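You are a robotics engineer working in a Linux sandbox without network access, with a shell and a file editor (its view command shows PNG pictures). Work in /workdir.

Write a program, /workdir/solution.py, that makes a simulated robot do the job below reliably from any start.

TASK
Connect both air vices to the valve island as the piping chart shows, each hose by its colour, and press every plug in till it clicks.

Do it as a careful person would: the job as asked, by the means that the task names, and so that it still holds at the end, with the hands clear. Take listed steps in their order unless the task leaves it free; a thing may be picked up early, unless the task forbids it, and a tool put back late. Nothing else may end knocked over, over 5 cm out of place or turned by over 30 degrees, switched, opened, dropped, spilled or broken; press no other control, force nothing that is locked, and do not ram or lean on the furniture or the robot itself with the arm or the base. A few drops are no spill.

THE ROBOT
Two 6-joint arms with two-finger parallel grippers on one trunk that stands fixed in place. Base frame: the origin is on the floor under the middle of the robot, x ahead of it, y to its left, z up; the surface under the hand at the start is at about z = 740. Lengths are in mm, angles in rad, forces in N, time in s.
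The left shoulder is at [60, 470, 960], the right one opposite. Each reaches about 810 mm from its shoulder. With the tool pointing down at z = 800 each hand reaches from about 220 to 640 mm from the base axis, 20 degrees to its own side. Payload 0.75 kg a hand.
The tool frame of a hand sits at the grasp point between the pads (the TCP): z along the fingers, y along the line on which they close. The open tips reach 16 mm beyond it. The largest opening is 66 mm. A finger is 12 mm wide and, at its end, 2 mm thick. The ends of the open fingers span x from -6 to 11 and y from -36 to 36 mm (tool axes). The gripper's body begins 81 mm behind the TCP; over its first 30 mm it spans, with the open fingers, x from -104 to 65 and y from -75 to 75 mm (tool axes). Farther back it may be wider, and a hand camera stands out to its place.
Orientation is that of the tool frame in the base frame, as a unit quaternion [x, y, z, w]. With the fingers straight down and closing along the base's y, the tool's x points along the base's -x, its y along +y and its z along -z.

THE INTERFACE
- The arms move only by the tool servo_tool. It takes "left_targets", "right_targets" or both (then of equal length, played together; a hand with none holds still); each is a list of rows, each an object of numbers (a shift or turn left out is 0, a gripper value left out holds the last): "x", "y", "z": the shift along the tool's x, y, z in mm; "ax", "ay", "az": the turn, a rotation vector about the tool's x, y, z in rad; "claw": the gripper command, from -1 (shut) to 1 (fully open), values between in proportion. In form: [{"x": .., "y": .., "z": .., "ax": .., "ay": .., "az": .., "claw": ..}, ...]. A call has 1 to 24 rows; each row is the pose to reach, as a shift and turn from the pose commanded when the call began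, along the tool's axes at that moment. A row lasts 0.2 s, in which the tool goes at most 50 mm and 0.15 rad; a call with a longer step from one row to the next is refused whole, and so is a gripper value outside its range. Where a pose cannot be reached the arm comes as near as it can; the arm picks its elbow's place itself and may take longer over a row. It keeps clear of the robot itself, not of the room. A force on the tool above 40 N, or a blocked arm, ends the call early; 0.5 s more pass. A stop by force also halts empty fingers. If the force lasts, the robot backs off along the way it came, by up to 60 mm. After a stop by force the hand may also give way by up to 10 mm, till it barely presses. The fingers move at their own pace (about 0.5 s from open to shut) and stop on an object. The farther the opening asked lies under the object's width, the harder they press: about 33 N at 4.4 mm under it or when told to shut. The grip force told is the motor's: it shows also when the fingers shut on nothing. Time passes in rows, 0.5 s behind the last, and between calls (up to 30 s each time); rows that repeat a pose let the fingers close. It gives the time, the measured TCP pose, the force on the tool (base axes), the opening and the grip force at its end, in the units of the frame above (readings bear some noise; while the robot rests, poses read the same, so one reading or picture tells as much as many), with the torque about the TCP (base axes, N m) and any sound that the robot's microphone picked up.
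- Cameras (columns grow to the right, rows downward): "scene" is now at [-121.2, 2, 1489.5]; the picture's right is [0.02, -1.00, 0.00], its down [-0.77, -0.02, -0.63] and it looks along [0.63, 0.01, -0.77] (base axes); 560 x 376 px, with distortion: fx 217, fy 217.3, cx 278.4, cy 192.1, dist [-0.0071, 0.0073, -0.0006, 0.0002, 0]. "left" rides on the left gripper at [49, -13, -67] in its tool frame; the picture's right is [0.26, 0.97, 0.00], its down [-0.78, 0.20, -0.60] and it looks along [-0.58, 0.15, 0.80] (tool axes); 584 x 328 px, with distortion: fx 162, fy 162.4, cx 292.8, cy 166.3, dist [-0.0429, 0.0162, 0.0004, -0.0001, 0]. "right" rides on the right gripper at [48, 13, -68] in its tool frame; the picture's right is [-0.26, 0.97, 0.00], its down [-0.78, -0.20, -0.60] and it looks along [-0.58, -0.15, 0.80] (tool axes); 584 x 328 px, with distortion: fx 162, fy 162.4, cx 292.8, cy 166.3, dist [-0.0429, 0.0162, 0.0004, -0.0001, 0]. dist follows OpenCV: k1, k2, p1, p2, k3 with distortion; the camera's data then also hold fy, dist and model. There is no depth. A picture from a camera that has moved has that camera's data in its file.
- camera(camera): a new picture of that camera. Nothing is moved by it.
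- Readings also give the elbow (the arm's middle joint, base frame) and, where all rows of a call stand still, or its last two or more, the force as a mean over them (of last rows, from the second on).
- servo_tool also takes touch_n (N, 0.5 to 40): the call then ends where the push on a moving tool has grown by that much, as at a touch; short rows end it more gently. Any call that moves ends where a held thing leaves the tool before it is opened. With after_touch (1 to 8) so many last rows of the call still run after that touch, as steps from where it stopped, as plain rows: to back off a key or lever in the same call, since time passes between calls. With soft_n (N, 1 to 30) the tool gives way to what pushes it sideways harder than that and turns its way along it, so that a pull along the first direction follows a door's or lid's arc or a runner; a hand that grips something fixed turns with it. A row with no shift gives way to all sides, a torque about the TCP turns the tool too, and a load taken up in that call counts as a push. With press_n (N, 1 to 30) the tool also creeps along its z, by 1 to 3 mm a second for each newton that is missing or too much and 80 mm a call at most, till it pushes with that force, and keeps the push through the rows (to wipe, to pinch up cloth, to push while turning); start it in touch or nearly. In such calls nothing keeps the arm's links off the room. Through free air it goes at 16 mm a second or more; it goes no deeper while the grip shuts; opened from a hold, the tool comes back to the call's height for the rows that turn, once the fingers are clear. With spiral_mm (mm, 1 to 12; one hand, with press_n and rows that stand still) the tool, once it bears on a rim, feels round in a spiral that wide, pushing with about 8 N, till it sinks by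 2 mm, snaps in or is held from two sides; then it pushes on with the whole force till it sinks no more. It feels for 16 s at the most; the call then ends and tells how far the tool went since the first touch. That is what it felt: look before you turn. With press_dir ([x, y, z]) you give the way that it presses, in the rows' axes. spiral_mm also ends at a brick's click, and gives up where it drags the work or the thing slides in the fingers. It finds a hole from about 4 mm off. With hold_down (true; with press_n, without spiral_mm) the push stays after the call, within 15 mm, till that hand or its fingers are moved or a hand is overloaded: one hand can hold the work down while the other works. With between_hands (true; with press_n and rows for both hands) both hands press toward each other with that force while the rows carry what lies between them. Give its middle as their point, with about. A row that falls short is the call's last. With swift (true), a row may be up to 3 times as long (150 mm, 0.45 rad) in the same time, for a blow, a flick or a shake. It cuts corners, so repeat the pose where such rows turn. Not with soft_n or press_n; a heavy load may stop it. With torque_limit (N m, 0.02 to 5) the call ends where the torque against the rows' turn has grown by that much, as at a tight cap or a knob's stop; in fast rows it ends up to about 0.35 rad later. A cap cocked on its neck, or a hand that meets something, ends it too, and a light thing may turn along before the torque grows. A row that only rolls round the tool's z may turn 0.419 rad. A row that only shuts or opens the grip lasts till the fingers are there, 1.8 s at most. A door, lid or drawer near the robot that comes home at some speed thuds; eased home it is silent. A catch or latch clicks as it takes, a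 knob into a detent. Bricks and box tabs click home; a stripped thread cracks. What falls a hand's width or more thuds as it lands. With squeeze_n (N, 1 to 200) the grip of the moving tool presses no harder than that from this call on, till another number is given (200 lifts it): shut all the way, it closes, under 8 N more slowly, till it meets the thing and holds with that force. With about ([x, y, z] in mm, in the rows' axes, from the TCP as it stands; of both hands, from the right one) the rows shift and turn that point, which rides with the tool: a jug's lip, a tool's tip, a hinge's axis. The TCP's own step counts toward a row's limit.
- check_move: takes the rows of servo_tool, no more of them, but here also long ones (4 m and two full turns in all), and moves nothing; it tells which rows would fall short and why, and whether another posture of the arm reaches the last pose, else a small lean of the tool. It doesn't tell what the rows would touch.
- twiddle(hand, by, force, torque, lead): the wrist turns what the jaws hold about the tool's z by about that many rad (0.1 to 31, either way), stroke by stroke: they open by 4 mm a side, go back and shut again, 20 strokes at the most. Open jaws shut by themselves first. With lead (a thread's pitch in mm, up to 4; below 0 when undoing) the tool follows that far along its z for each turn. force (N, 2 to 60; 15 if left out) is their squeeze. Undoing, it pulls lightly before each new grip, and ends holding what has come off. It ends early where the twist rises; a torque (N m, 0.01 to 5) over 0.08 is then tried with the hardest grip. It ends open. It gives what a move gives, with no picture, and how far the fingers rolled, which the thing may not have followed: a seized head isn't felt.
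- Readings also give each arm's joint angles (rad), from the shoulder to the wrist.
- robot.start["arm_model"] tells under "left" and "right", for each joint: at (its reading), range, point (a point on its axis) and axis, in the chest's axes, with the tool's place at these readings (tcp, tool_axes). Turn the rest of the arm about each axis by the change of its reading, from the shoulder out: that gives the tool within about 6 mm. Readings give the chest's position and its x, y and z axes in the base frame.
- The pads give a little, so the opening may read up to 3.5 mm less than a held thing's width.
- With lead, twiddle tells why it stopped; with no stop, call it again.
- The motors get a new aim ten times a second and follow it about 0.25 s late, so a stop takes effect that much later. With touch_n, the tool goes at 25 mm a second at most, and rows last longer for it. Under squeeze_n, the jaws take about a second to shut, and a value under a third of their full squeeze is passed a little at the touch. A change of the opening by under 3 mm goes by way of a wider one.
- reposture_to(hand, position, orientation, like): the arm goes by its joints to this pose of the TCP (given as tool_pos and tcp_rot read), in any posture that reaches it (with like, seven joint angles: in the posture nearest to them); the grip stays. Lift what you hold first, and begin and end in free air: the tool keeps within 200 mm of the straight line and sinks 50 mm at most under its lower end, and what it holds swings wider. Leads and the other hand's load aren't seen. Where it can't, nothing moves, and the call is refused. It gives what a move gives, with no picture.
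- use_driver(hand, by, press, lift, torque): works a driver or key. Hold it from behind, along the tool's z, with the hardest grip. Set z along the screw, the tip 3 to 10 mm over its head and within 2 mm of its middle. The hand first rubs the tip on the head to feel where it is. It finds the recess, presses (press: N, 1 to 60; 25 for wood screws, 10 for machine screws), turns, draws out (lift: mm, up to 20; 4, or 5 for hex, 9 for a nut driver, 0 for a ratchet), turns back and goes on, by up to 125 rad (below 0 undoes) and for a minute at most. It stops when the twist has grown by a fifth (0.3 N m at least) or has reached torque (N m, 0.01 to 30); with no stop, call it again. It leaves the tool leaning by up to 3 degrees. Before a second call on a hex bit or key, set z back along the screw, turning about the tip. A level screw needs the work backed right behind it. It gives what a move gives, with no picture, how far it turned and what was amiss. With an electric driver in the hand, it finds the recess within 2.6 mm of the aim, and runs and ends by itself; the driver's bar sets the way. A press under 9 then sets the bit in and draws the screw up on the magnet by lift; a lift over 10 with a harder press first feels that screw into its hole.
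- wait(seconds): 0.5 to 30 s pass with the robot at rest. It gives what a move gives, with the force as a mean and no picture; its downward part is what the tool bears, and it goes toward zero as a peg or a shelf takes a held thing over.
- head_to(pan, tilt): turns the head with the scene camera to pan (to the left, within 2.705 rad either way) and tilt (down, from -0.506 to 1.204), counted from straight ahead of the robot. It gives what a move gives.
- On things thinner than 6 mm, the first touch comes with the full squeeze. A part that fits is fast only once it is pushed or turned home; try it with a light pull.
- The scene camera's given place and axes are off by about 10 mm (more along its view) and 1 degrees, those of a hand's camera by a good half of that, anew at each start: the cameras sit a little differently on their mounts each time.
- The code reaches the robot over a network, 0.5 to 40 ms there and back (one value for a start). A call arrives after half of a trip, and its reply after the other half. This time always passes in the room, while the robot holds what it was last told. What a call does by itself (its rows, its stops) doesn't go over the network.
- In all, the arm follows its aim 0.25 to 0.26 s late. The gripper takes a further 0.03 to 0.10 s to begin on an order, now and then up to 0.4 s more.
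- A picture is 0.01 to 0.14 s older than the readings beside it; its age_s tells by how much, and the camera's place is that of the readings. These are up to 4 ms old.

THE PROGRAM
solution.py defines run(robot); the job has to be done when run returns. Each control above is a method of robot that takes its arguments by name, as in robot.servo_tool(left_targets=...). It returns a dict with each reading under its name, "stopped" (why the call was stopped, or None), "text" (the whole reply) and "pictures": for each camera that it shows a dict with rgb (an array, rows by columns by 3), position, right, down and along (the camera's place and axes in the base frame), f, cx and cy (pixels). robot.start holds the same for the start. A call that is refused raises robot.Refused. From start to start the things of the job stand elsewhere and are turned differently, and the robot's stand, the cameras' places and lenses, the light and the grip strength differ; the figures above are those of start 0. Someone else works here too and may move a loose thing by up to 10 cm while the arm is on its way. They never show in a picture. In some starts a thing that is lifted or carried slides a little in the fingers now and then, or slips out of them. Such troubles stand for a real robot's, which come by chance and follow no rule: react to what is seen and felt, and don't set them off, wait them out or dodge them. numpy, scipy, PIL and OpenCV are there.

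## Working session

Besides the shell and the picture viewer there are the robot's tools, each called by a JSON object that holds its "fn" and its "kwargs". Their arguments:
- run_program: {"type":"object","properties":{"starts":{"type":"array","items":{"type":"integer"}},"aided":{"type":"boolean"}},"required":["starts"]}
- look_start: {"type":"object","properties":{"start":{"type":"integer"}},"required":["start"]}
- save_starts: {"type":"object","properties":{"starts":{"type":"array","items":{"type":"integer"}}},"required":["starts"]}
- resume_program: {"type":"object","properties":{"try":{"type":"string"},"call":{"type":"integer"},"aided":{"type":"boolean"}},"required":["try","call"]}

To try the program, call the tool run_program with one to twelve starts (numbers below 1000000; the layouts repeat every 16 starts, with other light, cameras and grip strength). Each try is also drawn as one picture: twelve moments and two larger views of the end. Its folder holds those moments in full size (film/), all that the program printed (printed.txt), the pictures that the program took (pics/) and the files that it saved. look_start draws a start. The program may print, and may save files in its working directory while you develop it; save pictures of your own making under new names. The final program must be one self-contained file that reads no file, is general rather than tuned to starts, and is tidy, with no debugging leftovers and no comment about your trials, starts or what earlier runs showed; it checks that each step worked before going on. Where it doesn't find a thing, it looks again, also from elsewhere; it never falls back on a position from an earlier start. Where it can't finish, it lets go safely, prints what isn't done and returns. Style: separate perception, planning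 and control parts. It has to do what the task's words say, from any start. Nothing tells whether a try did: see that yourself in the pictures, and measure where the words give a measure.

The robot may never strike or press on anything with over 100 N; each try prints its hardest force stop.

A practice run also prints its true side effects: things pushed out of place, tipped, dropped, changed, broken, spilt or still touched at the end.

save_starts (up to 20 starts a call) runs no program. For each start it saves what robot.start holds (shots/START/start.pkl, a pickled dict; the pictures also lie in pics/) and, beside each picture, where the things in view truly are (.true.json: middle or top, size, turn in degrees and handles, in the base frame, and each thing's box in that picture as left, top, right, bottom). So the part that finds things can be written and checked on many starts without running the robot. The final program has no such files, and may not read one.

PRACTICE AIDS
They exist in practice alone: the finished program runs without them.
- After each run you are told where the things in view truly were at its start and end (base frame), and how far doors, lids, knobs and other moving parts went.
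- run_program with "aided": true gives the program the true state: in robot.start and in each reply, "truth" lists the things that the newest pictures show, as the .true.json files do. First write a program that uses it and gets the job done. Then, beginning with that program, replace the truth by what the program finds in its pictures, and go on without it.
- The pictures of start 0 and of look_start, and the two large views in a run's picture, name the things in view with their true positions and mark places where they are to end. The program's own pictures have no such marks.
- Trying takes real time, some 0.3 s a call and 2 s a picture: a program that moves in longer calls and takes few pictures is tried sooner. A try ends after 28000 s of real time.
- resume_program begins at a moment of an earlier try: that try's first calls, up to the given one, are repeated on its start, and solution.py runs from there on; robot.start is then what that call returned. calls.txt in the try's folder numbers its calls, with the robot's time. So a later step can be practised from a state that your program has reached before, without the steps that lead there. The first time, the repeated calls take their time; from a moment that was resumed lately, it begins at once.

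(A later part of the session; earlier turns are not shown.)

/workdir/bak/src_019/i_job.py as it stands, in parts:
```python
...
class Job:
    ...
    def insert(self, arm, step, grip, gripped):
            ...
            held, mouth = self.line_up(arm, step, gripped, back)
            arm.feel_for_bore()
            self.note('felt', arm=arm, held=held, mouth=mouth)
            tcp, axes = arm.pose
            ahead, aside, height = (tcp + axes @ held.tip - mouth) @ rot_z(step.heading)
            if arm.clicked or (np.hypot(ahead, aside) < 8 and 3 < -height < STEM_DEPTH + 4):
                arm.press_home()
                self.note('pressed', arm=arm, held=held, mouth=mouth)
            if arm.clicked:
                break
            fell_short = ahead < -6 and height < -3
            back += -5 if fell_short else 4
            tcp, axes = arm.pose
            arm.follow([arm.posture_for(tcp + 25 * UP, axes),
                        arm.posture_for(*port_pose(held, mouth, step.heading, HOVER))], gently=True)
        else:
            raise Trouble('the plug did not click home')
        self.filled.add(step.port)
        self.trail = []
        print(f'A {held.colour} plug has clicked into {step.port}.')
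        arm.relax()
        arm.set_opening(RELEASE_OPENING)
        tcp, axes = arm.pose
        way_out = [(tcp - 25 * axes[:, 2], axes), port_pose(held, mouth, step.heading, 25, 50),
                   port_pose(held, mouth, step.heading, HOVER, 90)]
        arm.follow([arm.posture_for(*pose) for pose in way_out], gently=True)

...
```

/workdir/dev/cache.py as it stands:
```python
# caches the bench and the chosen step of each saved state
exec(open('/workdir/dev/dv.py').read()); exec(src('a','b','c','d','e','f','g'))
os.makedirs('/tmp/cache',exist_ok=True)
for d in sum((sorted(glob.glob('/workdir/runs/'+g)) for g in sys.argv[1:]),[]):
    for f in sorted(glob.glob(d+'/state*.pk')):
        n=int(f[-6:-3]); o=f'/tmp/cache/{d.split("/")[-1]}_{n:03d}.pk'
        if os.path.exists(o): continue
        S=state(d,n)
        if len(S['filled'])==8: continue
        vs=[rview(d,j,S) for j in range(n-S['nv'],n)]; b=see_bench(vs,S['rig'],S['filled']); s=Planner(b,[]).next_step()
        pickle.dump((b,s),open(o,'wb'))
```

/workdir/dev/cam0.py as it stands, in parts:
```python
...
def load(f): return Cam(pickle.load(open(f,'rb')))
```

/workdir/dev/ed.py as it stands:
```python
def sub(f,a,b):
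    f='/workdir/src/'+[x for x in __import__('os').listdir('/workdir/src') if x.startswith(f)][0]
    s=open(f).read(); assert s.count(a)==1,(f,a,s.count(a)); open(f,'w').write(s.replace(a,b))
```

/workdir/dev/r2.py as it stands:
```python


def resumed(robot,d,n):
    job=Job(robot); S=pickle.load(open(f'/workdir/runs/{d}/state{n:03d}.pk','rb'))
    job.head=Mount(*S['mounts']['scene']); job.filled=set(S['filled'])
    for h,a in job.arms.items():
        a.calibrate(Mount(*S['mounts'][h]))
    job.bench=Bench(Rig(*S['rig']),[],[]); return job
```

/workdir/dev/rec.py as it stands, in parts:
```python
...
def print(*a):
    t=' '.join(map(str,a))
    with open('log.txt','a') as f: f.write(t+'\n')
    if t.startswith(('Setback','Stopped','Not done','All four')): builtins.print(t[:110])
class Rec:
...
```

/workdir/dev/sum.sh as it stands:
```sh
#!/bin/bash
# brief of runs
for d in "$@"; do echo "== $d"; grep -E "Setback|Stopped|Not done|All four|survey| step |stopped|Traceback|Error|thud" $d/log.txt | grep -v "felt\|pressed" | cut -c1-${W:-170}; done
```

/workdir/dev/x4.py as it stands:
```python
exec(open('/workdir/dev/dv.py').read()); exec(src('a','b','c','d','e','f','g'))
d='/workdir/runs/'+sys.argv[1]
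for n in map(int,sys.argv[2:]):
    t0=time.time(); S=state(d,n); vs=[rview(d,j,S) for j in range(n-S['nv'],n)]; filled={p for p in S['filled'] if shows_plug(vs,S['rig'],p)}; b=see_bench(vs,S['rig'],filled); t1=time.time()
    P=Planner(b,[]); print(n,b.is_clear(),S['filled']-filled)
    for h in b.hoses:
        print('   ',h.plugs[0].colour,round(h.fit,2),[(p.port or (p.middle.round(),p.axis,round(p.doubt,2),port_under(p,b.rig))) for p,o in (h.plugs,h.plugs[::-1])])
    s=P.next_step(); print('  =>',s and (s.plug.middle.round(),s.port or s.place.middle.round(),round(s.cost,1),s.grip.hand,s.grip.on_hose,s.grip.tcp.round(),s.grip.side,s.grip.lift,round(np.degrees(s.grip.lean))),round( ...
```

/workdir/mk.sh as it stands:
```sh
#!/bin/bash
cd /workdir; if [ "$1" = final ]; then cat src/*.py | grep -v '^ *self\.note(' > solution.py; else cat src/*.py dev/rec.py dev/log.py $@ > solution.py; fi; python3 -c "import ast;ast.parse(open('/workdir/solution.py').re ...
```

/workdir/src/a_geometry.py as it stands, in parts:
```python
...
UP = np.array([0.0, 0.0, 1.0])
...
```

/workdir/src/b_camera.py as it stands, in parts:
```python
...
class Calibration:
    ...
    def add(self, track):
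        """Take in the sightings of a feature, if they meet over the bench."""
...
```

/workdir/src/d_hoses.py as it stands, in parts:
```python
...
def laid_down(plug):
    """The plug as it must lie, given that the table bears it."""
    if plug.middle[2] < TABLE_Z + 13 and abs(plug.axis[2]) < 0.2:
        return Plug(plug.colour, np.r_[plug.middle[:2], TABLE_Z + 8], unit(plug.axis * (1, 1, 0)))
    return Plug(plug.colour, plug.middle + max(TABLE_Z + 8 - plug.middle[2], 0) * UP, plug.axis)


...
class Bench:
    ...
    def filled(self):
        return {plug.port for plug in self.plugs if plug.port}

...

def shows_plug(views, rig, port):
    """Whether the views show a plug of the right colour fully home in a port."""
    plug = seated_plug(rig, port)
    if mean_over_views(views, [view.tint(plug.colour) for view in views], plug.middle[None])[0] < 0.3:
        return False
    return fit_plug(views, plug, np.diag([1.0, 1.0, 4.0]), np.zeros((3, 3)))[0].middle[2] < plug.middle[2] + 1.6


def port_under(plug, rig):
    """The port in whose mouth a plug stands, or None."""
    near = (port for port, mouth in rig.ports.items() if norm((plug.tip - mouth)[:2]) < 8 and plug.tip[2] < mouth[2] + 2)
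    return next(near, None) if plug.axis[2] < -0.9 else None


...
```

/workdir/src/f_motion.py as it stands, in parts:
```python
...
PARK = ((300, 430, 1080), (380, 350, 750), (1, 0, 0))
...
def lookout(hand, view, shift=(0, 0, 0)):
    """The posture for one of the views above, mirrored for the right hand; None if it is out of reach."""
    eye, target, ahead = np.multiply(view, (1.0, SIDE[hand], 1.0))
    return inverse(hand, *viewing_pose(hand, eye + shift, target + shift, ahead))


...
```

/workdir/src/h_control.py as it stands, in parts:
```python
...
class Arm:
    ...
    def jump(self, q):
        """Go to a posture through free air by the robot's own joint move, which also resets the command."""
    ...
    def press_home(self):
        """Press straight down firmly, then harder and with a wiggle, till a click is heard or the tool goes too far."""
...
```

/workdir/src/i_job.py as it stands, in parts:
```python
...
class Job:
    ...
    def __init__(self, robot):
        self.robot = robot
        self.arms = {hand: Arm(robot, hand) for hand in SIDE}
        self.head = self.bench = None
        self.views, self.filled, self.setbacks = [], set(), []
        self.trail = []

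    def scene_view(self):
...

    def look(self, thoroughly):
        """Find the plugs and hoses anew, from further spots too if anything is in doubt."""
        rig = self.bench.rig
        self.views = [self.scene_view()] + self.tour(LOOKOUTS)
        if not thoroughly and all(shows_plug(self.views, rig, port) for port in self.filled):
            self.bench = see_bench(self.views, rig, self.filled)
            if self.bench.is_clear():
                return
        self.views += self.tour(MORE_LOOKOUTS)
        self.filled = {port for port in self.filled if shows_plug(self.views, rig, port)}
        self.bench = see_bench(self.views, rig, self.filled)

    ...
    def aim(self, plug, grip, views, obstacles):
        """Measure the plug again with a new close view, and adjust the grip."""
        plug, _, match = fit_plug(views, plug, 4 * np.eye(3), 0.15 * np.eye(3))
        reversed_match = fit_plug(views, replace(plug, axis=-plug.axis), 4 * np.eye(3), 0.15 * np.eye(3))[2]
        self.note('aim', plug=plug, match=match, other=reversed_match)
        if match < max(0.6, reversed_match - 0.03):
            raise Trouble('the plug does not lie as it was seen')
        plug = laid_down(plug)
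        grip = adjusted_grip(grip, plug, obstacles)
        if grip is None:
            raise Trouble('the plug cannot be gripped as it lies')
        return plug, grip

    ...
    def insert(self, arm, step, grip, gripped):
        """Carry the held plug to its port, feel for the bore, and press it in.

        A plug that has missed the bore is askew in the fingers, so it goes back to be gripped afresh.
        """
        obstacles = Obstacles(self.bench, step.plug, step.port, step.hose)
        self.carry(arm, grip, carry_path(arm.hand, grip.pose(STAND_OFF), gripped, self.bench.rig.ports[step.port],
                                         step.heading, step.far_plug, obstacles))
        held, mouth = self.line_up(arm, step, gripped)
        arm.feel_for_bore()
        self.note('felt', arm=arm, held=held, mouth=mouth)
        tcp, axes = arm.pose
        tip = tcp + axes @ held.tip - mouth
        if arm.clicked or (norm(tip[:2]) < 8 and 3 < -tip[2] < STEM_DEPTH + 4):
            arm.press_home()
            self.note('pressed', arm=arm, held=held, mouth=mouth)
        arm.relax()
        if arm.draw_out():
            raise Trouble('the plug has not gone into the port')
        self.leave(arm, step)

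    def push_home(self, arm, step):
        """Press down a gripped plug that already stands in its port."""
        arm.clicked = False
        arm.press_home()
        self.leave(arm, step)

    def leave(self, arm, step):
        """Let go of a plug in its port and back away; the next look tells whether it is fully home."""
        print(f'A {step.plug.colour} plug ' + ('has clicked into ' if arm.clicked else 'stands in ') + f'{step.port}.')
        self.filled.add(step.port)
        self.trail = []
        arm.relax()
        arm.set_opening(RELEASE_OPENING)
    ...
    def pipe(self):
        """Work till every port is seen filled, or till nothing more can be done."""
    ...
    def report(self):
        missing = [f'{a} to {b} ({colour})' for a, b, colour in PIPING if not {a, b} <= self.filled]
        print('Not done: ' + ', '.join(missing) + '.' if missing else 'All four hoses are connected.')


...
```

```bash
cd /workdir && cat > /tmp/e.py <<'E'
exec(open('dev/ed.py').read())
sub('d','''def shows_plug(views, rig, port):
    """Whether the views show a plug of the right colour fully home in a port."""''','''def shows_plug(views, rig, port, play):
    """Whether the views show a plug of the right colour in a port, within `play` of being fully home."""''')
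sub('d','< plug.middle[2] + 1.6','< plug.middle[2] + play')
sub('i','''        self.views, self.filled, self.setbacks = [], set(), []
        self.trail = []
''','''        self.filled = set()
        self.views, self.trail, self.setbacks, self.pushed = [], [], [], []
''')
sub('i','''    def look(self, thoroughly):''','''    def seen_filled(self):
        """The filled ports whose plugs are seen to be home; one that was pushed again is allowed its latch's play."""
        return {port for port in self.filled
                if shows_plug(self.views, self.bench.rig, port, 1.6 + 1.5 * self.pushed.count(port))}

    def look(self, thoroughly):''')
sub('i','''all(shows_plug(self.views, rig, port) for port in self.filled):''','''self.seen_filled() == self.filled:''')
sub('i','''{port for port in self.filled if shows_plug(self.views, rig, port)}''','''self.seen_filled()''')
sub('i','''        plug = laid_down(plug)
''','''        plug = replace(plug, axis=-UP) if port_under(plug, self.bench.rig) else laid_down(plug)
''')
sub('i','''        self.leave(arm, step)

    def push_home(self, arm, step):
        """Press down a gripped plug that already stands in its port."""
        arm.clicked = False
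        arm.press_home()
        self.leave(arm, step)

    def leave(self, arm, step):
        """Let go of a plug in its port and back away; the next look tells whether it is fully home."""
        print(f'A {step.plug.colour} plug ' + ('has clicked into ' if arm.clicked else 'stands in ') + f'{step.port}.')
        self.filled.add(step.port)
        self.trail = []
''','''        if arm.clicked:
            self.filled.add(step.port)
        self.leave(arm, step)

    def push_home(self, arm, step):
        """Press down a gripped plug that already stands in its port; if it was latched, it won't click again."""
        arm.clicked = False
        arm.press_home()
        self.filled.add(step.port)
        self.pushed.append(step.port)
        self.leave(arm, step)

    def leave(self, arm, step):
        """Let go of a plug in its port and back away; the next look tells whether it is fully home."""
        print(f'A {step.plug.colour} plug ' + ('has clicked into ' if arm.clicked else 'stands in ') + f'{step.port}.')
        self.trail = []
''')
E
python3 /tmp/e.py; sed -i 's/shows_plug(vs,S\[.rig.\],p)/shows_plug(vs,S["rig"],p,1.6)/' dev/x4.py
cat > dev/r4.py <<'E'
def run(robot):
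    robot=Rec(robot); job=resumed(robot,'DD',NN)
    for a in job.arms.values(): a.jump(lookout(a.hand,PARK))
    job.pipe(); job.report()
E
cat > dev/res.sh <<'E'
#!/bin/bash
# res.sh RUNDIR STATE : build a program that goes on from a saved look; prints the call to resume at
cd /workdir; sed "s/DD/$1/;s/NN/$2/" dev/r4.py > /tmp/r4.py; ./mk.sh dev/r2.py /tmp/r4.py
python3 -c "
import pickle;print('call',pickle.load(open('runs/$1/state%03d.pk'%$2,'rb'))['calls'])"
E
chmod +x dev/res.sh; dev/res.sh 019_start38 137; pkill -f cache.py; ls /tmp/cache | wc -l
```

```text
2017 solution.py
call 495
279
```

{"fn": "resume_program", "kwargs": {"try": "019_start38", "call": 495, "aided": true}}

```text
start 38: the program ran to its end; ended at 1039 s after 108 calls; force stops 1, the hardest at 40 N; side effects: none; picture: runs/022_start38/film.png
truly, at the start (base frame, mm): blue air hose middle [299.0, 170.0, 744.0]; blue hose plug middle [286.0, 382.0, 748.0], turned -145.0 degrees; blue hose plug middle [310.0, -43.0, 748.0], turned -123.0 degrees; yellow air hose middle [332.0, 47.0, 744.0]; yellow hose plug middle [346.0, 259.0, 748.0], turned -153.0 degrees; yellow hose plug middle [319.0, -166.0, 748.0], turned -152.0 degrees; blue air hose middle [451.0, 210.0, 748.0]; blue hose plug middle [465.0, 422.0, 748.0], turned -180.0 degrees; blue hose plug middle [422.0, -1.0, 748.0], turned -14.0 degrees; yellow air hose middle [417.0, 78.0, 744.0]; yellow hose plug middle [373.0, 287.0, 748.0], turned 177.0 degrees; yellow hose plug middle [445.0, -132.0, 748.0], turned 128.0 degrees; piping chart middle [784.0, 183.0, 873.0], turned -99.0 degrees
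truly, at the end (base frame, mm): blue air hose middle [558.0, -2.0, 932.0]; blue hose plug middle [560.0, 84.0, 814.0], turned 91.0 degrees; blue hose plug middle [560.0, -95.0, 836.0], turned -138.0 degrees; yellow air hose middle [562.0, 258.0, 918.0]; yellow hose plug middle [560.0, 395.0, 835.0], turned -41.0 degrees; yellow hose plug middle [560.0, 136.0, 813.0], turned 160.0 degrees; blue air hose middle [570.0, 238.0, 934.0]; blue hose plug middle [560.0, 315.0, 835.0], turned 9.0 degrees; blue hose plug middle [560.0, 188.0, 813.0], turned 140.0 degrees; yellow air hose middle [569.0, -69.0, 929.0]; yellow hose plug middle [561.0, 32.0, 813.0], turned -28.0 degrees; yellow hose plug middle [560.0, -175.0, 835.0], turned -124.0 degrees
All four hoses are connected.
```

```bash
cd /workdir && cut -c1-220 runs/022_start38/log.txt | head -14; dev/res.sh 019_start38 162
```

```text
[21 p8 t896] look views 9 seated [0.82, 0.88, 0.88, 0.81, 0.87, 0.87] b0.78 [296  48 754]52 [563 -93 842]6 | b0.48 A1 CLAMP 1 | y0.56 B1 OPEN 1 | y0.61 OPEN 2 B2
[21 p8 t896] step blue [563. -93. 842.] -> CLAMP 2 right lean 25 side [-0.95 -0.31 -0.08] w 34.0 reach 11.0 heading 0 cost -0.3
[23 p9 t907] aim [565.61 -94.2  840.51] tilt 8 ax [ 0.12 -0.06 -0.99] true[557. -95. 841.] tilt 7 match 0.83 rev 0.73
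[28 p10 t920] aim [564.73 -94.47 841.09] tilt 8 ax [ 0.14 -0.05 -0.99] true[557. -95. 841.] tilt 7 match 0.82 rev 0.73
[30 p10 t924] down err(tool) [ 0.58 -1.44  1.07] dz -1.0 reach 11.0 lean 25 w 33.8
[31 p10 t926] shut held [3.2  0.   6.73] lean 25.2 y 0.00 w 15.1
    call 34 servo_tool ['heard: snap']
A blue plug has clicked into CLAMP 2.
[60 p19 t961] look views 9 seated [0.82, 0.87, 0.88, 0.81, 0.87, 0.87, 0.87] b0.75 [297  48 754]54 CLAMP 2 | b0.50 A1 CLAMP 1 | y0.56 B1 OPEN 1 | y0.62 B2 OPEN 2
[60 p19 t961] step blue [297.  48. 754.] -> A2 left lean 35 side [-0.57  0.16  0.81] w 34.0 reach 11.0 heading 0 cost 1.1
[62 p20 t971] aim [296.87  48.27 753.92] tilt 54 ax [-0.74  0.33 -0.59] true[289.  49. 755.] tilt 56 match 0.83 rev 0.62
[66 p21 t978] aim [296.88  48.43 754.34] tilt 54 ax [-0.74  0.32 -0.59] true[289.  49. 755.] tilt 56 match 0.80 rev 0.63
[68 p21 t982] down err(tool) [2.01 2.21 2.19] dz -2.1 reach 11.0 lean 35 w 33.8
[69 p21 t984] shut held [ 2.18 -0.    5.34] lean 35.3 y -0.00 w 15.1
2017 solution.py
call 601
```

{"fn": "resume_program", "kwargs": {"try": "019_start38", "call": 601, "aided": true}}

```text
start 38: the program ran to its end; ended at 1385 s after 178 calls; force stops 0; side effects: none; picture: runs/023_start38/film.png
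truly, at the start (base frame, mm): blue air hose middle [299.0, 170.0, 744.0]; blue hose plug middle [286.0, 382.0, 748.0], turned -145.0 degrees; blue hose plug middle [310.0, -43.0, 748.0], turned -123.0 degrees; yellow air hose middle [332.0, 47.0, 744.0]; yellow hose plug middle [346.0, 259.0, 748.0], turned -153.0 degrees; yellow hose plug middle [319.0, -166.0, 748.0], turned -152.0 degrees; blue air hose middle [451.0, 210.0, 748.0]; blue hose plug middle [465.0, 422.0, 748.0], turned -180.0 degrees; blue hose plug middle [422.0, -1.0, 748.0], turned -14.0 degrees; yellow air hose middle [417.0, 78.0, 744.0]; yellow hose plug middle [373.0, 287.0, 748.0], turned 177.0 degrees; yellow hose plug middle [445.0, -132.0, 748.0], turned 128.0 degrees; piping chart middle [784.0, 183.0, 873.0], turned -99.0 degrees
truly, at the end (base frame, mm): blue air hose middle [560.0, -1.0, 931.0]; blue hose plug middle [559.0, 84.0, 814.0], turned 84.0 degrees; blue hose plug middle [560.0, -95.0, 835.0], turned -180.0 degrees; yellow air hose middle [562.0, 258.0, 918.0]; yellow hose plug middle [560.0, 395.0, 835.0], turned -41.0 degrees; yellow hose plug middle [560.0, 136.0, 813.0], turned 160.0 degrees; blue air hose middle [570.0, 238.0, 934.0]; blue hose plug middle [560.0, 315.0, 835.0], turned 9.0 degrees; blue hose plug middle [560.0, 188.0, 813.0], turned 140.0 degrees; yellow air hose middle [569.0, -69.0, 929.0]; yellow hose plug middle [561.0, 32.0, 813.0], turned -28.0 degrees; yellow hose plug middle [560.0, -175.0, 835.0], turned -124.0 degrees
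All four hoses are connected.
```

```bash
cd /workdir && ls runs | tail -4 && W=200 dev/sum.sh runs/023_start38 && ./mk.sh && python3 -m pyflakes solution.py 2>/dev/null | head
```

```text
020_start38
021_start43
022_start38
023_start38
== runs/023_start38
[39 p16 t1133] step blue [ 498. -164.  755.] -> [352. -69. 752.] right lean 35 side [-0.87 -0.19  0.45] w 26.0 reach 8.8 heading 0 cost 8.3
[76 p27 t1209] step blue [ 478. -463.  748.] -> CLAMP 2 right lean 35 side [-0.01 -0.    1.  ] w 34.0 reach 7.9 heading 0 cost 5.4
[130 p40 t1307] step blue [380.  94. 756.] -> A2 left lean 35 side [-0.67  0.04  0.74] w 34.0 reach 11.0 heading 0 cost 2.5
All four hoses are connected.
2005 solution.py
```

{"fn": "run_program", "kwargs": {"starts": [38,43,44,45,32,39,54,59,61,55,48,56], "aided": true}}

```text
start 38: the program ran to its end; ended at 841 s after 483 calls; force stops 0; side effects: none; picture: runs/024_start38/film.png
truly, at the start (base frame, mm): blue air hose middle [299.0, 170.0, 744.0]; blue hose plug middle [286.0, 382.0, 748.0], turned -145.0 degrees; blue hose plug middle [310.0, -43.0, 748.0], turned -123.0 degrees; yellow air hose middle [332.0, 47.0, 744.0]; yellow hose plug middle [346.0, 259.0, 748.0], turned -153.0 degrees; yellow hose plug middle [319.0, -166.0, 748.0], turned -152.0 degrees; blue air hose middle [451.0, 210.0, 748.0]; blue hose plug middle [465.0, 422.0, 748.0], turned -180.0 degrees; blue hose plug middle [422.0, -1.0, 748.0], turned -14.0 degrees; yellow air hose middle [417.0, 78.0, 744.0]; yellow hose plug middle [373.0, 287.0, 748.0], turned 177.0 degrees; yellow hose plug middle [445.0, -132.0, 748.0], turned 128.0 degrees; piping chart middle [784.0, 183.0, 873.0], turned -99.0 degrees
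truly, at the end (base frame, mm): blue air hose middle [559.0, -3.0, 931.0]; blue hose plug middle [560.0, 84.0, 813.0], turned 68.0 degrees; blue hose plug middle [559.0, -95.0, 835.0], turned -167.0 degrees; yellow air hose middle [558.0, 258.0, 918.0]; yellow hose plug middle [560.0, 395.0, 835.0], turned -43.0 degrees; yellow hose plug middle [560.0, 136.0, 813.0], turned 160.0 degrees; blue air hose middle [563.0, 242.0, 935.0]; blue hose plug middle [560.0, 315.0, 835.0], turned -117.0 degrees; blue hose plug middle [559.0, 188.0, 813.0], turned -147.0 degrees; yellow air hose middle [564.0, -68.0, 929.0]; yellow hose plug middle [560.0, 32.0, 813.0], turned 17.0 degrees; yellow hose plug middle [560.0, -175.0, 835.0], turned -124.0 degrees
All four hoses are connected.

start 43: the program ran to its end; ended at 1270 s after 701 calls; force stops 1, the hardest at 40 N; side effects: none; picture: runs/024_start43/film.png
truly, at the start (base frame, mm): blue air hose middle [262.0, 28.0, 744.0]; blue hose plug middle [281.0, 240.0, 748.0], turned -154.0 degrees; blue hose plug middle [242.0, -184.0, 748.0], turned -132.0 degrees; yellow air hose middle [323.0, -186.0, 744.0]; yellow hose plug middle [331.0, 27.0, 748.0], turned -151.0 degrees; yellow hose plug middle [315.0, -399.0, 748.0], turned -150.0 degrees; blue air hose middle [390.0, -32.0, 744.0]; blue hose plug middle [390.0, 181.0, 748.0], turned -148.0 degrees; blue hose plug middle [388.0, -245.0, 748.0], turned -127.0 degrees; yellow air hose middle [419.0, -155.0, 744.0]; yellow hose plug middle [409.0, 57.0, 748.0], turned -146.0 degrees; yellow hose plug middle [428.0, -368.0, 748.0], turned -146.0 degrees; piping chart middle [729.0, -131.0, 873.0], turned -94.0 degrees
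truly, at the end (base frame, mm): blue air hose middle [501.0, 40.0, 934.0]; blue hose plug middle [510.0, 115.0, 835.0], turned -7.0 degrees; blue hose plug middle [510.0, -12.0, 813.0], turned 88.0 degrees; yellow air hose middle [516.0, 59.0, 919.0]; yellow hose plug middle [510.0, 195.0, 835.0], turned -43.0 degrees; yellow hose plug middle [510.0, -63.0, 813.0], turned 157.0 degrees; blue air hose middle [514.0, -202.0, 932.0]; blue hose plug middle [509.0, -116.0, 813.0], turned 28.0 degrees; blue hose plug middle [510.0, -295.0, 835.0], turned -130.0 degrees; yellow air hose middle [514.0, -273.0, 928.0]; yellow hose plug middle [510.0, -168.0, 813.0], turned -27.0 degrees; yellow hose plug middle [510.0, -375.0, 835.0], turned 134.0 degrees
Setback: the plug has not gone into the port.
Setback: the plug has not gone into the port.
Setback: the right arm was stopped: stopped in row 1 (right hand): the force on the tool passed its limit at 4
Setback: the plug has not gone into the port.
All four hoses are connected.

start 44: the program ran to its end; ended at 1023 s after 593 calls; force stops 0; side effects: none; picture: runs/024_start44/film.png
truly, at the start (base frame, mm): blue air hose middle [247.0, 51.0, 744.0]; blue hose plug middle [261.0, 264.0, 748.0], turned -152.0 degrees; blue hose plug middle [232.0, -161.0, 748.0], turned -130.0 degrees; yellow air hose middle [348.0, -34.0, 744.0]; yellow hose plug middle [324.0, 177.0, 748.0], turned -167.0 degrees; yellow hose plug middle [372.0, -246.0, 748.0], turned 174.0 degrees; blue air hose middle [354.0, 49.0, 744.0]; blue hose plug middle [333.0, 261.0, 748.0], turned -170.0 degrees; blue hose plug middle [375.0, -163.0, 748.0], turned 174.0 degrees; yellow air hose middle [411.0, -43.0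, 744.0]; yellow hose plug middle [404.0, 170.0, 748.0], turned -147.0 degrees; yellow hose plug middle [419.0, -256.0, 748.0], turned -146.0 degrees; piping chart middle [701.0, -110.0, 873.0], turned -94.0 degrees
truly, at the end (base frame, mm): blue air hose middle [511.0, -105.0, 931.0]; blue hose plug middle [510.0, -16.0, 813.0], turned 13.0 degrees; blue hose plug middle [509.0, -195.0, 835.0], turned 32.0 degrees; yellow air hose middle [511.0, -169.0, 929.0]; yellow hose plug middle [509.0, -68.0, 813.0], turned -27.0 degrees; yellow hose plug middle [510.0, -275.0, 835.0], turned -123.0 degrees; blue air hose middle [512.0, 138.0, 934.0]; blue hose plug middle [510.0, 215.0, 835.0], turned 2.0 degrees; blue hose plug middle [511.0, 88.0, 814.0], turned 140.0 degrees; yellow air hose middle [518.0, 158.0, 918.0]; yellow hose plug middle [510.0, 295.0, 835.0], turned -56.0 degrees; yellow hose plug middle [510.0, 36.0, 813.0], turned 165.0 degrees
Setback: the plug does not lie as it was seen.
Setback: the plug has not gone into the port.
All four hoses are connected.

start 45: the program ran to its end; ended at 762 s after 447 calls; force stops 0; side effects: none; picture: runs/024_start45/film.png
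truly, at the start (base frame, mm): blue air hose middle [285.0, 82.0, 744.0]; blue hose plug middle [305.0, 294.0, 748.0], turned 150.0 degrees; blue hose plug middle [262.0, -130.0, 748.0], turned 39.0 degrees; yellow air hose middle [363.0, 85.0, 744.0]; yellow hose plug middle [403.0, 293.0, 748.0], turned 166.0 degrees; yellow hose plug middle [288.0, -113.0, 748.0], turned -5.0 degrees; blue air hose middle [338.0, -25.0, 746.0]; blue hose plug middle [322.0, 187.0, 748.0], turned 167.0 degrees; blue hose plug middle [350.0, -238.0, 748.0], turned 20.0 degrees; yellow air hose middle [408.0, -17.0, 744.0]; yellow hose plug middle [417.0, 196.0, 748.0], turned -151.0 degrees; yellow hose plug middle [400.0, -230.0, 748.0], turned -150.0 degrees
truly, at the end (base frame, mm): blue air hose middle [503.0, 139.0, 934.0]; blue hose plug middle [509.0, 215.0, 835.0], turned 0.0 degrees; blue hose plug middle [510.0, 88.0, 813.0], turned 91.0 degrees; yellow air hose middle [516.0, 159.0, 919.0]; yellow hose plug middle [510.0, 295.0, 835.0], turned -54.0 degrees; yellow hose plug middle [509.0, 36.0, 813.0], turned -178.0 degrees; blue air hose middle [511.0, -101.0, 931.0]; blue hose plug middle [510.0, -16.0, 813.0], turned 90.0 degrees; blue hose plug middle [510.0, -195.0, 835.0], turned 179.0 degrees; yellow air hose middle [512.0, -169.0, 929.0]; yellow hose plug middle [510.0, -68.0, 813.0], turned -27.0 degrees; yellow hose plug middle [510.0, -275.0, 835.0], turned -123.0 degrees
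All four hoses are connected.

start 32: the program ran to its end; ended at 1058 s after 616 calls; force stops 2, the hardest at 43 N; side effects: none; picture: runs/024_start32/film.png
truly, at the start (base frame, mm): blue air hose middle [234.0, 114.0, 744.0]; blue hose plug middle [224.0, 327.0, 748.0], turned -145.0 degrees; blue hose plug middle [244.0, -98.0, 748.0], turned -124.0 degrees; yellow air hose middle [296.0, 41.0, 744.0]; yellow hose plug middle [313.0, 253.0, 748.0], turned 3.0 degrees; yellow hose plug middle [279.0, -171.0, 748.0], turned -163.0 degrees; blue air hose middle [343.0, 172.0, 744.0]; blue hose plug middle [304.0, 381.0, 748.0], turned -132.0 degrees; blue hose plug middle [382.0, -38.0, 748.0], turned -117.0 degrees; yellow air hose middle [418.0, -52.0, 744.0]; yellow hose plug middle [424.0, 161.0, 748.0], turned -150.0 degrees; yellow hose plug middle [412.0, -265.0, 748.0], turned -150.0 degrees; piping chart middle [730.0, 90.0, 873.0], turned -98.0 degrees
truly, at the end (base frame, mm): blue air hose middle [511.0, -51.0, 931.0]; blue hose plug middle [509.0, 34.0, 813.0], turned 89.0 degrees; blue hose plug middle [510.0, -145.0, 835.0], turned 170.0 degrees; yellow air hose middle [515.0, 215.0, 917.0]; yellow hose plug middle [510.0, 345.0, 835.0], turned 106.0 degrees; yellow hose plug middle [510.0, 86.0, 813.0], turned -180.0 degrees; blue air hose middle [508.0, 189.0, 934.0]; blue hose plug middle [510.0, 265.0, 835.0], turned 2.0 degrees; blue hose plug middle [509.0, 138.0, 813.0], turned 121.0 degrees; yellow air hose middle [515.0, -119.0, 928.0]; yellow hose plug middle [510.0, -18.0, 813.0], turned 27.0 degrees; yellow hose plug middle [510.0, -225.0, 835.0], turned -178.0 degrees
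Setback: the left arm was stopped: stopped in row 1 (left hand): the force on the tool passed its limit at 40 
Setback: the plug has not gone into the port.
All four hoses are connected.

start 39: the program ran to its end; ended at 921 s after 537 calls; force stops 0; side effects: none; picture: runs/024_start39/film.png
truly, at the start (base frame, mm): blue air hose middle [303.0, 119.0, 746.0]; blue hose plug middle [322.0, 328.0, 748.0], turned -175.0 degrees; blue hose plug middle [216.0, -69.0, 749.0], turned -127.0 degrees; yellow air hose middle [272.0, 44.0, 744.0]; yellow hose plug middle [239.0, 254.0, 748.0], turned -145.0 degrees; yellow hose plug middle [299.0, -167.0, 748.0], turned -130.0 degrees; blue air hose middle [374.0, 113.0, 744.0]; blue hose plug middle [388.0, 325.0, 748.0], turned -152.0 degrees; blue hose plug middle [361.0, -100.0, 748.0], turned -130.0 degrees; yellow air hose middle [401.0, -86.0, 744.0]; yellow hose plug middle [428.0, 125.0, 748.0], turned -156.0 degrees; yellow hose plug middle [373.0, -297.0, 748.0], turned -155.0 degrees; piping chart middle [718.0, -101.0, 873.0], turned -91.0 degrees
truly, at the end (base frame, mm): blue air hose middle [513.0, 136.0, 934.0]; blue hose plug middle [510.0, 215.0, 835.0], turned -64.0 degrees; blue hose plug middle [510.0, 88.0, 813.0], turned 174.0 degrees; yellow air hose middle [507.0, 164.0, 918.0]; yellow hose plug middle [509.0, 295.0, 836.0], turned 101.0 degrees; yellow hose plug middle [510.0, 36.0, 813.0], turned -179.0 degrees; blue air hose middle [508.0, -100.0, 931.0]; blue hose plug middle [509.0, -15.0, 813.0], turned 88.0 degrees; blue hose plug middle [510.0, -195.0, 836.0], turned -174.0 degrees; yellow air hose middle [513.0, -169.0, 929.0]; yellow hose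 plug middle [509.0, -68.0, 813.0], turned -28.0 degrees; yellow hose plug middle [510.0, -275.0, 835.0], turned -126.0 degrees
Setback: the plug has not gone into the port.
All four hoses are connected.

start 54: the program ran to its end; ended at 942 s after 536 calls; force stops 0; side effects: none; picture: runs/024_start54/film.png
truly, at the start (base frame, mm): blue air hose middle [299.0, 170.0, 744.0]; blue hose plug middle [286.0, 382.0, 748.0], turned -145.0 degrees; blue hose plug middle [310.0, -43.0, 748.0], turned -123.0 degrees; yellow air hose middle [332.0, 47.0, 744.0]; yellow hose plug middle [346.0, 259.0, 748.0], turned -153.0 degrees; yellow hose plug middle [319.0, -166.0, 748.0], turned -152.0 degrees; blue air hose middle [451.0, 210.0, 748.0]; blue hose plug middle [465.0, 423.0, 748.0], turned -180.0 degrees; blue hose plug middle [422.0, -1.0, 748.0], turned -14.0 degrees; yellow air hose middle [417.0, 79.0, 744.0]; yellow hose plug middle [373.0, 287.0, 748.0], turned 177.0 degrees; yellow hose plug middle [445.0, -132.0, 748.0], turned 128.0 degrees; piping chart middle [784.0, 183.0, 873.0], turned -99.0 degrees
truly, at the end (base frame, mm): blue air hose middle [564.0, -3.0, 931.0]; blue hose plug middle [560.0, 84.0, 813.0], turned 53.0 degrees; blue hose plug middle [560.0, -95.0, 835.0], turned -168.0 degrees; yellow air hose middle [558.0, 258.0, 918.0]; yellow hose plug middle [560.0, 395.0, 835.0], turned -43.0 degrees; yellow hose plug middle [560.0, 136.0, 813.0], turned 158.0 degrees; blue air hose middle [565.0, 241.0, 935.0]; blue hose plug middle [560.0, 315.0, 835.0], turned -118.0 degrees; blue hose plug middle [560.0, 188.0, 813.0], turned -149.0 degrees; yellow air hose middle [566.0, -67.0, 928.0]; yellow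 hose plug middle [560.0, 32.0, 813.0], turned 26.0 degrees; yellow hose plug middle [560.0, -175.0, 835.0], turned -124.0 degrees
Setback: the plug has not gone into the port.
All four hoses are connected.

start 59: the program ran to its end; ended at 800 s after 457 calls; force stops 0; side effects: none; picture: runs/024_start59/film.png
truly, at the start (base frame, mm): blue air hose middle [262.0, 28.0, 744.0]; blue hose plug middle [281.0, 240.0, 748.0], turned -154.0 degrees; blue hose plug middle [242.0, -184.0, 748.0], turned -132.0 degrees; yellow air hose middle [323.0, -186.0, 744.0]; yellow hose plug middle [331.0, 27.0, 748.0], turned -151.0 degrees; yellow hose plug middle [315.0, -399.0, 748.0], turned -150.0 degrees; blue air hose middle [390.0, -32.0, 744.0]; blue hose plug middle [390.0, 181.0, 748.0], turned -148.0 degrees; blue hose plug middle [388.0, -245.0, 748.0], turned -127.0 degrees; yellow air hose middle [419.0, -155.0, 744.0]; yellow hose plug middle [409.0, 57.0, 748.0], turned -146.0 degrees; yellow hose plug middle [428.0, -368.0, 748.0], turned -146.0 degrees; piping chart middle [729.0, -131.0, 873.0], turned -94.0 degrees
truly, at the end (base frame, mm): blue air hose middle [504.0, 39.0, 934.0]; blue hose plug middle [510.0, 115.0, 835.0], turned -6.0 degrees; blue hose plug middle [510.0, -12.0, 813.0], turned 79.0 degrees; yellow air hose middle [512.0, -267.0, 928.0]; yellow hose plug middle [510.0, -168.0, 813.0], turned 31.0 degrees; yellow hose plug middle [510.0, -375.0, 835.0], turned -137.0 degrees; blue air hose middle [511.0, -203.0, 932.0]; blue hose plug middle [509.0, -116.0, 814.0], turned 11.0 degrees; blue hose plug middle [510.0, -295.0, 835.0], turned -130.0 degrees; yellow air hose middle [517.0, 59.0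, 919.0]; yellow hose plug middle [509.0, 195.0, 836.0], turned -37.0 degrees; yellow hose plug middle [510.0, -64.0, 813.0], turned 167.0 degrees
All four hoses are connected.

start 61: the program ran to its end; ended at 787 s after 457 calls; force stops 0; side effects: none; picture: runs/024_start61/film.png
truly, at the start (base frame, mm): blue air hose middle [285.0, 82.0, 744.0]; blue hose plug middle [305.0, 294.0, 748.0], turned 150.0 degrees; blue hose plug middle [262.0, -130.0, 748.0], turned 39.0 degrees; yellow air hose middle [363.0, 85.0, 744.0]; yellow hose plug middle [403.0, 293.0, 748.0], turned 166.0 degrees; yellow hose plug middle [288.0, -113.0, 748.0], turned -5.0 degrees; blue air hose middle [338.0, -25.0, 746.0]; blue hose plug middle [322.0, 187.0, 748.0], turned 167.0 degrees; blue hose plug middle [350.0, -238.0, 748.0], turned 20.0 degrees; yellow air hose middle [408.0, -17.0, 744.0]; yellow hose plug middle [417.0, 196.0, 748.0], turned -151.0 degrees; yellow hose plug middle [400.0, -230.0, 748.0], turned -150.0 degrees; piping chart middle [746.0, 15.0, 873.0], turned -99.0 degrees
truly, at the end (base frame, mm): blue air hose middle [505.0, 141.0, 934.0]; blue hose plug middle [510.0, 215.0, 835.0], turned 2.0 degrees; blue hose plug middle [510.0, 88.0, 813.0], turned 88.0 degrees; yellow air hose middle [518.0, 158.0, 918.0]; yellow hose plug middle [510.0, 295.0, 835.0], turned -56.0 degrees; yellow hose plug middle [510.0, 36.0, 813.0], turned 172.0 degrees; blue air hose middle [511.0, -101.0, 931.0]; blue hose plug middle [510.0, -16.0, 813.0], turned 92.0 degrees; blue hose plug middle [510.0, -195.0, 835.0], turned -179.0 degrees; yellow air hose middle [515.0, -167.0, 929.0]; yellow hose plug middle [510.0, -68.0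, 813.0], turned 8.0 degrees; yellow hose plug middle [510.0, -275.0, 835.0], turned -122.0 degrees
All four hoses are connected.

start 55: the program ran to its end; ended at 919 s after 546 calls; force stops 0; side effects: none; picture: runs/024_start55/film.png
truly, at the start (base frame, mm): blue air hose middle [303.0, 119.0, 746.0]; blue hose plug middle [322.0, 328.0, 748.0], turned -175.0 degrees; blue hose plug middle [216.0, -69.0, 749.0], turned -127.0 degrees; yellow air hose middle [272.0, 44.0, 744.0]; yellow hose plug middle [239.0, 254.0, 748.0], turned -145.0 degrees; yellow hose plug middle [299.0, -167.0, 748.0], turned -130.0 degrees; blue air hose middle [374.0, 112.0, 744.0]; blue hose plug middle [388.0, 325.0, 748.0], turned -152.0 degrees; blue hose plug middle [361.0, -100.0, 748.0], turned -130.0 degrees; yellow air hose middle [401.0, -86.0, 744.0]; yellow hose plug middle [428.0, 125.0, 748.0], turned -156.0 degrees; yellow hose plug middle [373.0, -298.0, 748.0], turned -155.0 degrees
truly, at the end (base frame, mm): blue air hose middle [519.0, 135.0, 933.0]; blue hose plug middle [510.0, 215.0, 835.0], turned -34.0 degrees; blue hose plug middle [510.0, 88.0, 813.0], turned 110.0 degrees; yellow air hose middle [507.0, 163.0, 917.0]; yellow hose plug middle [509.0, 295.0, 836.0], turned 98.0 degrees; yellow hose plug middle [510.0, 36.0, 813.0], turned 179.0 degrees; blue air hose middle [512.0, -102.0, 932.0]; blue hose plug middle [509.0, -16.0, 813.0], turned 29.0 degrees; blue hose plug middle [511.0, -195.0, 836.0], turned -150.0 degrees; yellow air hose middle [516.0, -168.0, 929.0]; yellow hose plug middle [510.0, -68.0, 813.0], turned -28.0 degrees; yellow hose plug middle [510.0, -275.0, 835.0], turned -124.0 degrees
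Setback: the right arm was stopped: stopped in row 11 (right hand): the held thing left the tool; the commande
All four hoses are connected.

start 48: the program ran to its end; ended at 979 s after 550 calls; force stops 0; side effects: none; picture: runs/024_start48/film.png
truly, at the start (base frame, mm): blue air hose middle [234.0, 114.0, 744.0]; blue hose plug middle [224.0, 327.0, 748.0], turned -145.0 degrees; blue hose plug middle [244.0, -98.0, 748.0], turned -124.0 degrees; yellow air hose middle [296.0, 41.0, 744.0]; yellow hose plug middle [313.0, 253.0, 748.0], turned 3.0 degrees; yellow hose plug middle [279.0, -171.0, 748.0], turned -163.0 degrees; blue air hose middle [343.0, 172.0, 744.0]; blue hose plug middle [304.0, 381.0, 748.0], turned -132.0 degrees; blue hose plug middle [382.0, -38.0, 748.0], turned -117.0 degrees; yellow air hose middle [418.0, -52.0, 744.0]; yellow hose plug middle [424.0, 161.0, 748.0], turned -150.0 degrees; yellow hose plug middle [412.0, -265.0, 748.0], turned -150.0 degrees; piping chart middle [730.0, 90.0, 873.0], turned -98.0 degrees
truly, at the end (base frame, mm): blue air hose middle [512.0, -51.0, 931.0]; blue hose plug middle [510.0, 34.0, 813.0], turned 89.0 degrees; blue hose plug middle [510.0, -145.0, 835.0], turned 169.0 degrees; yellow air hose middle [514.0, 215.0, 917.0]; yellow hose plug middle [510.0, 345.0, 835.0], turned 102.0 degrees; yellow hose plug middle [510.0, 86.0, 813.0], turned 179.0 degrees; blue air hose middle [506.0, 188.0, 934.0]; blue hose plug middle [510.0, 265.0, 835.0], turned 3.0 degrees; blue hose plug middle [509.0, 138.0, 814.0], turned 124.0 degrees; yellow air hose middle [513.0, -116.0, 928.0]; yellow hose plug middle [509.0, -18.0, 814.0], turned 89.0 degrees; yellow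 hose plug middle [510.0, -225.0, 835.0], turned -178.0 degrees
Setback: the plug has not gone into the port.
All four hoses are connected.

start 56: the program ran to its end; ended at 814 s after 468 calls; force stops 0; side effects: none; picture: runs/024_start56/film.png
truly, at the start (base frame, mm): blue air hose middle [346.0, 218.0, 744.0]; blue hose plug middle [361.0, 431.0, 748.0], turned -152.0 degrees; blue hose plug middle [331.0, 6.0, 748.0], turned -130.0 degrees; yellow air hose middle [379.0, -59.0, 744.0]; yellow hose plug middle [376.0, 153.0, 748.0], turned -148.0 degrees; yellow hose plug middle [382.0, -273.0, 748.0], turned -147.0 degrees; blue air hose middle [462.0, 171.0, 744.0]; blue hose plug middle [442.0, 383.0, 748.0], turned 129.0 degrees; blue hose plug middle [481.0, -41.0, 748.0], turned -166.0 degrees; yellow air hose middle [441.0, -61.0, 744.0]; yellow hose plug middle [432.0, 152.0, 748.0], turned -174.0 degrees; yellow hose plug middle [437.0, -274.0, 748.0], turned 168.0 degrees
truly, at the end (base frame, mm): blue air hose middle [565.0, -56.0, 931.0]; blue hose plug middle [560.0, 34.0, 813.0], turned -4.0 degrees; blue hose plug middle [560.0, -145.0, 835.0], turned 36.0 degrees; yellow air hose middle [562.0, 209.0, 919.0]; yellow hose plug middle [559.0, 345.0, 835.0], turned -45.0 degrees; yellow hose plug middle [561.0, 86.0, 813.0], turned -165.0 degrees; blue air hose middle [568.0, 190.0, 935.0]; blue hose plug middle [560.0, 265.0, 835.0], turned -58.0 degrees; blue hose plug middle [560.0, 138.0, 813.0], turned -148.0 degrees; yellow air hose middle [562.0, -118.0, 929.0]; yellow hose plug middle [560.0, -18.0, 813.0], turned -31.0 degrees; yellow hose plug middle [560.0, -225.0, 835.0], turned -120.0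 degrees
All four hoses are connected.
```

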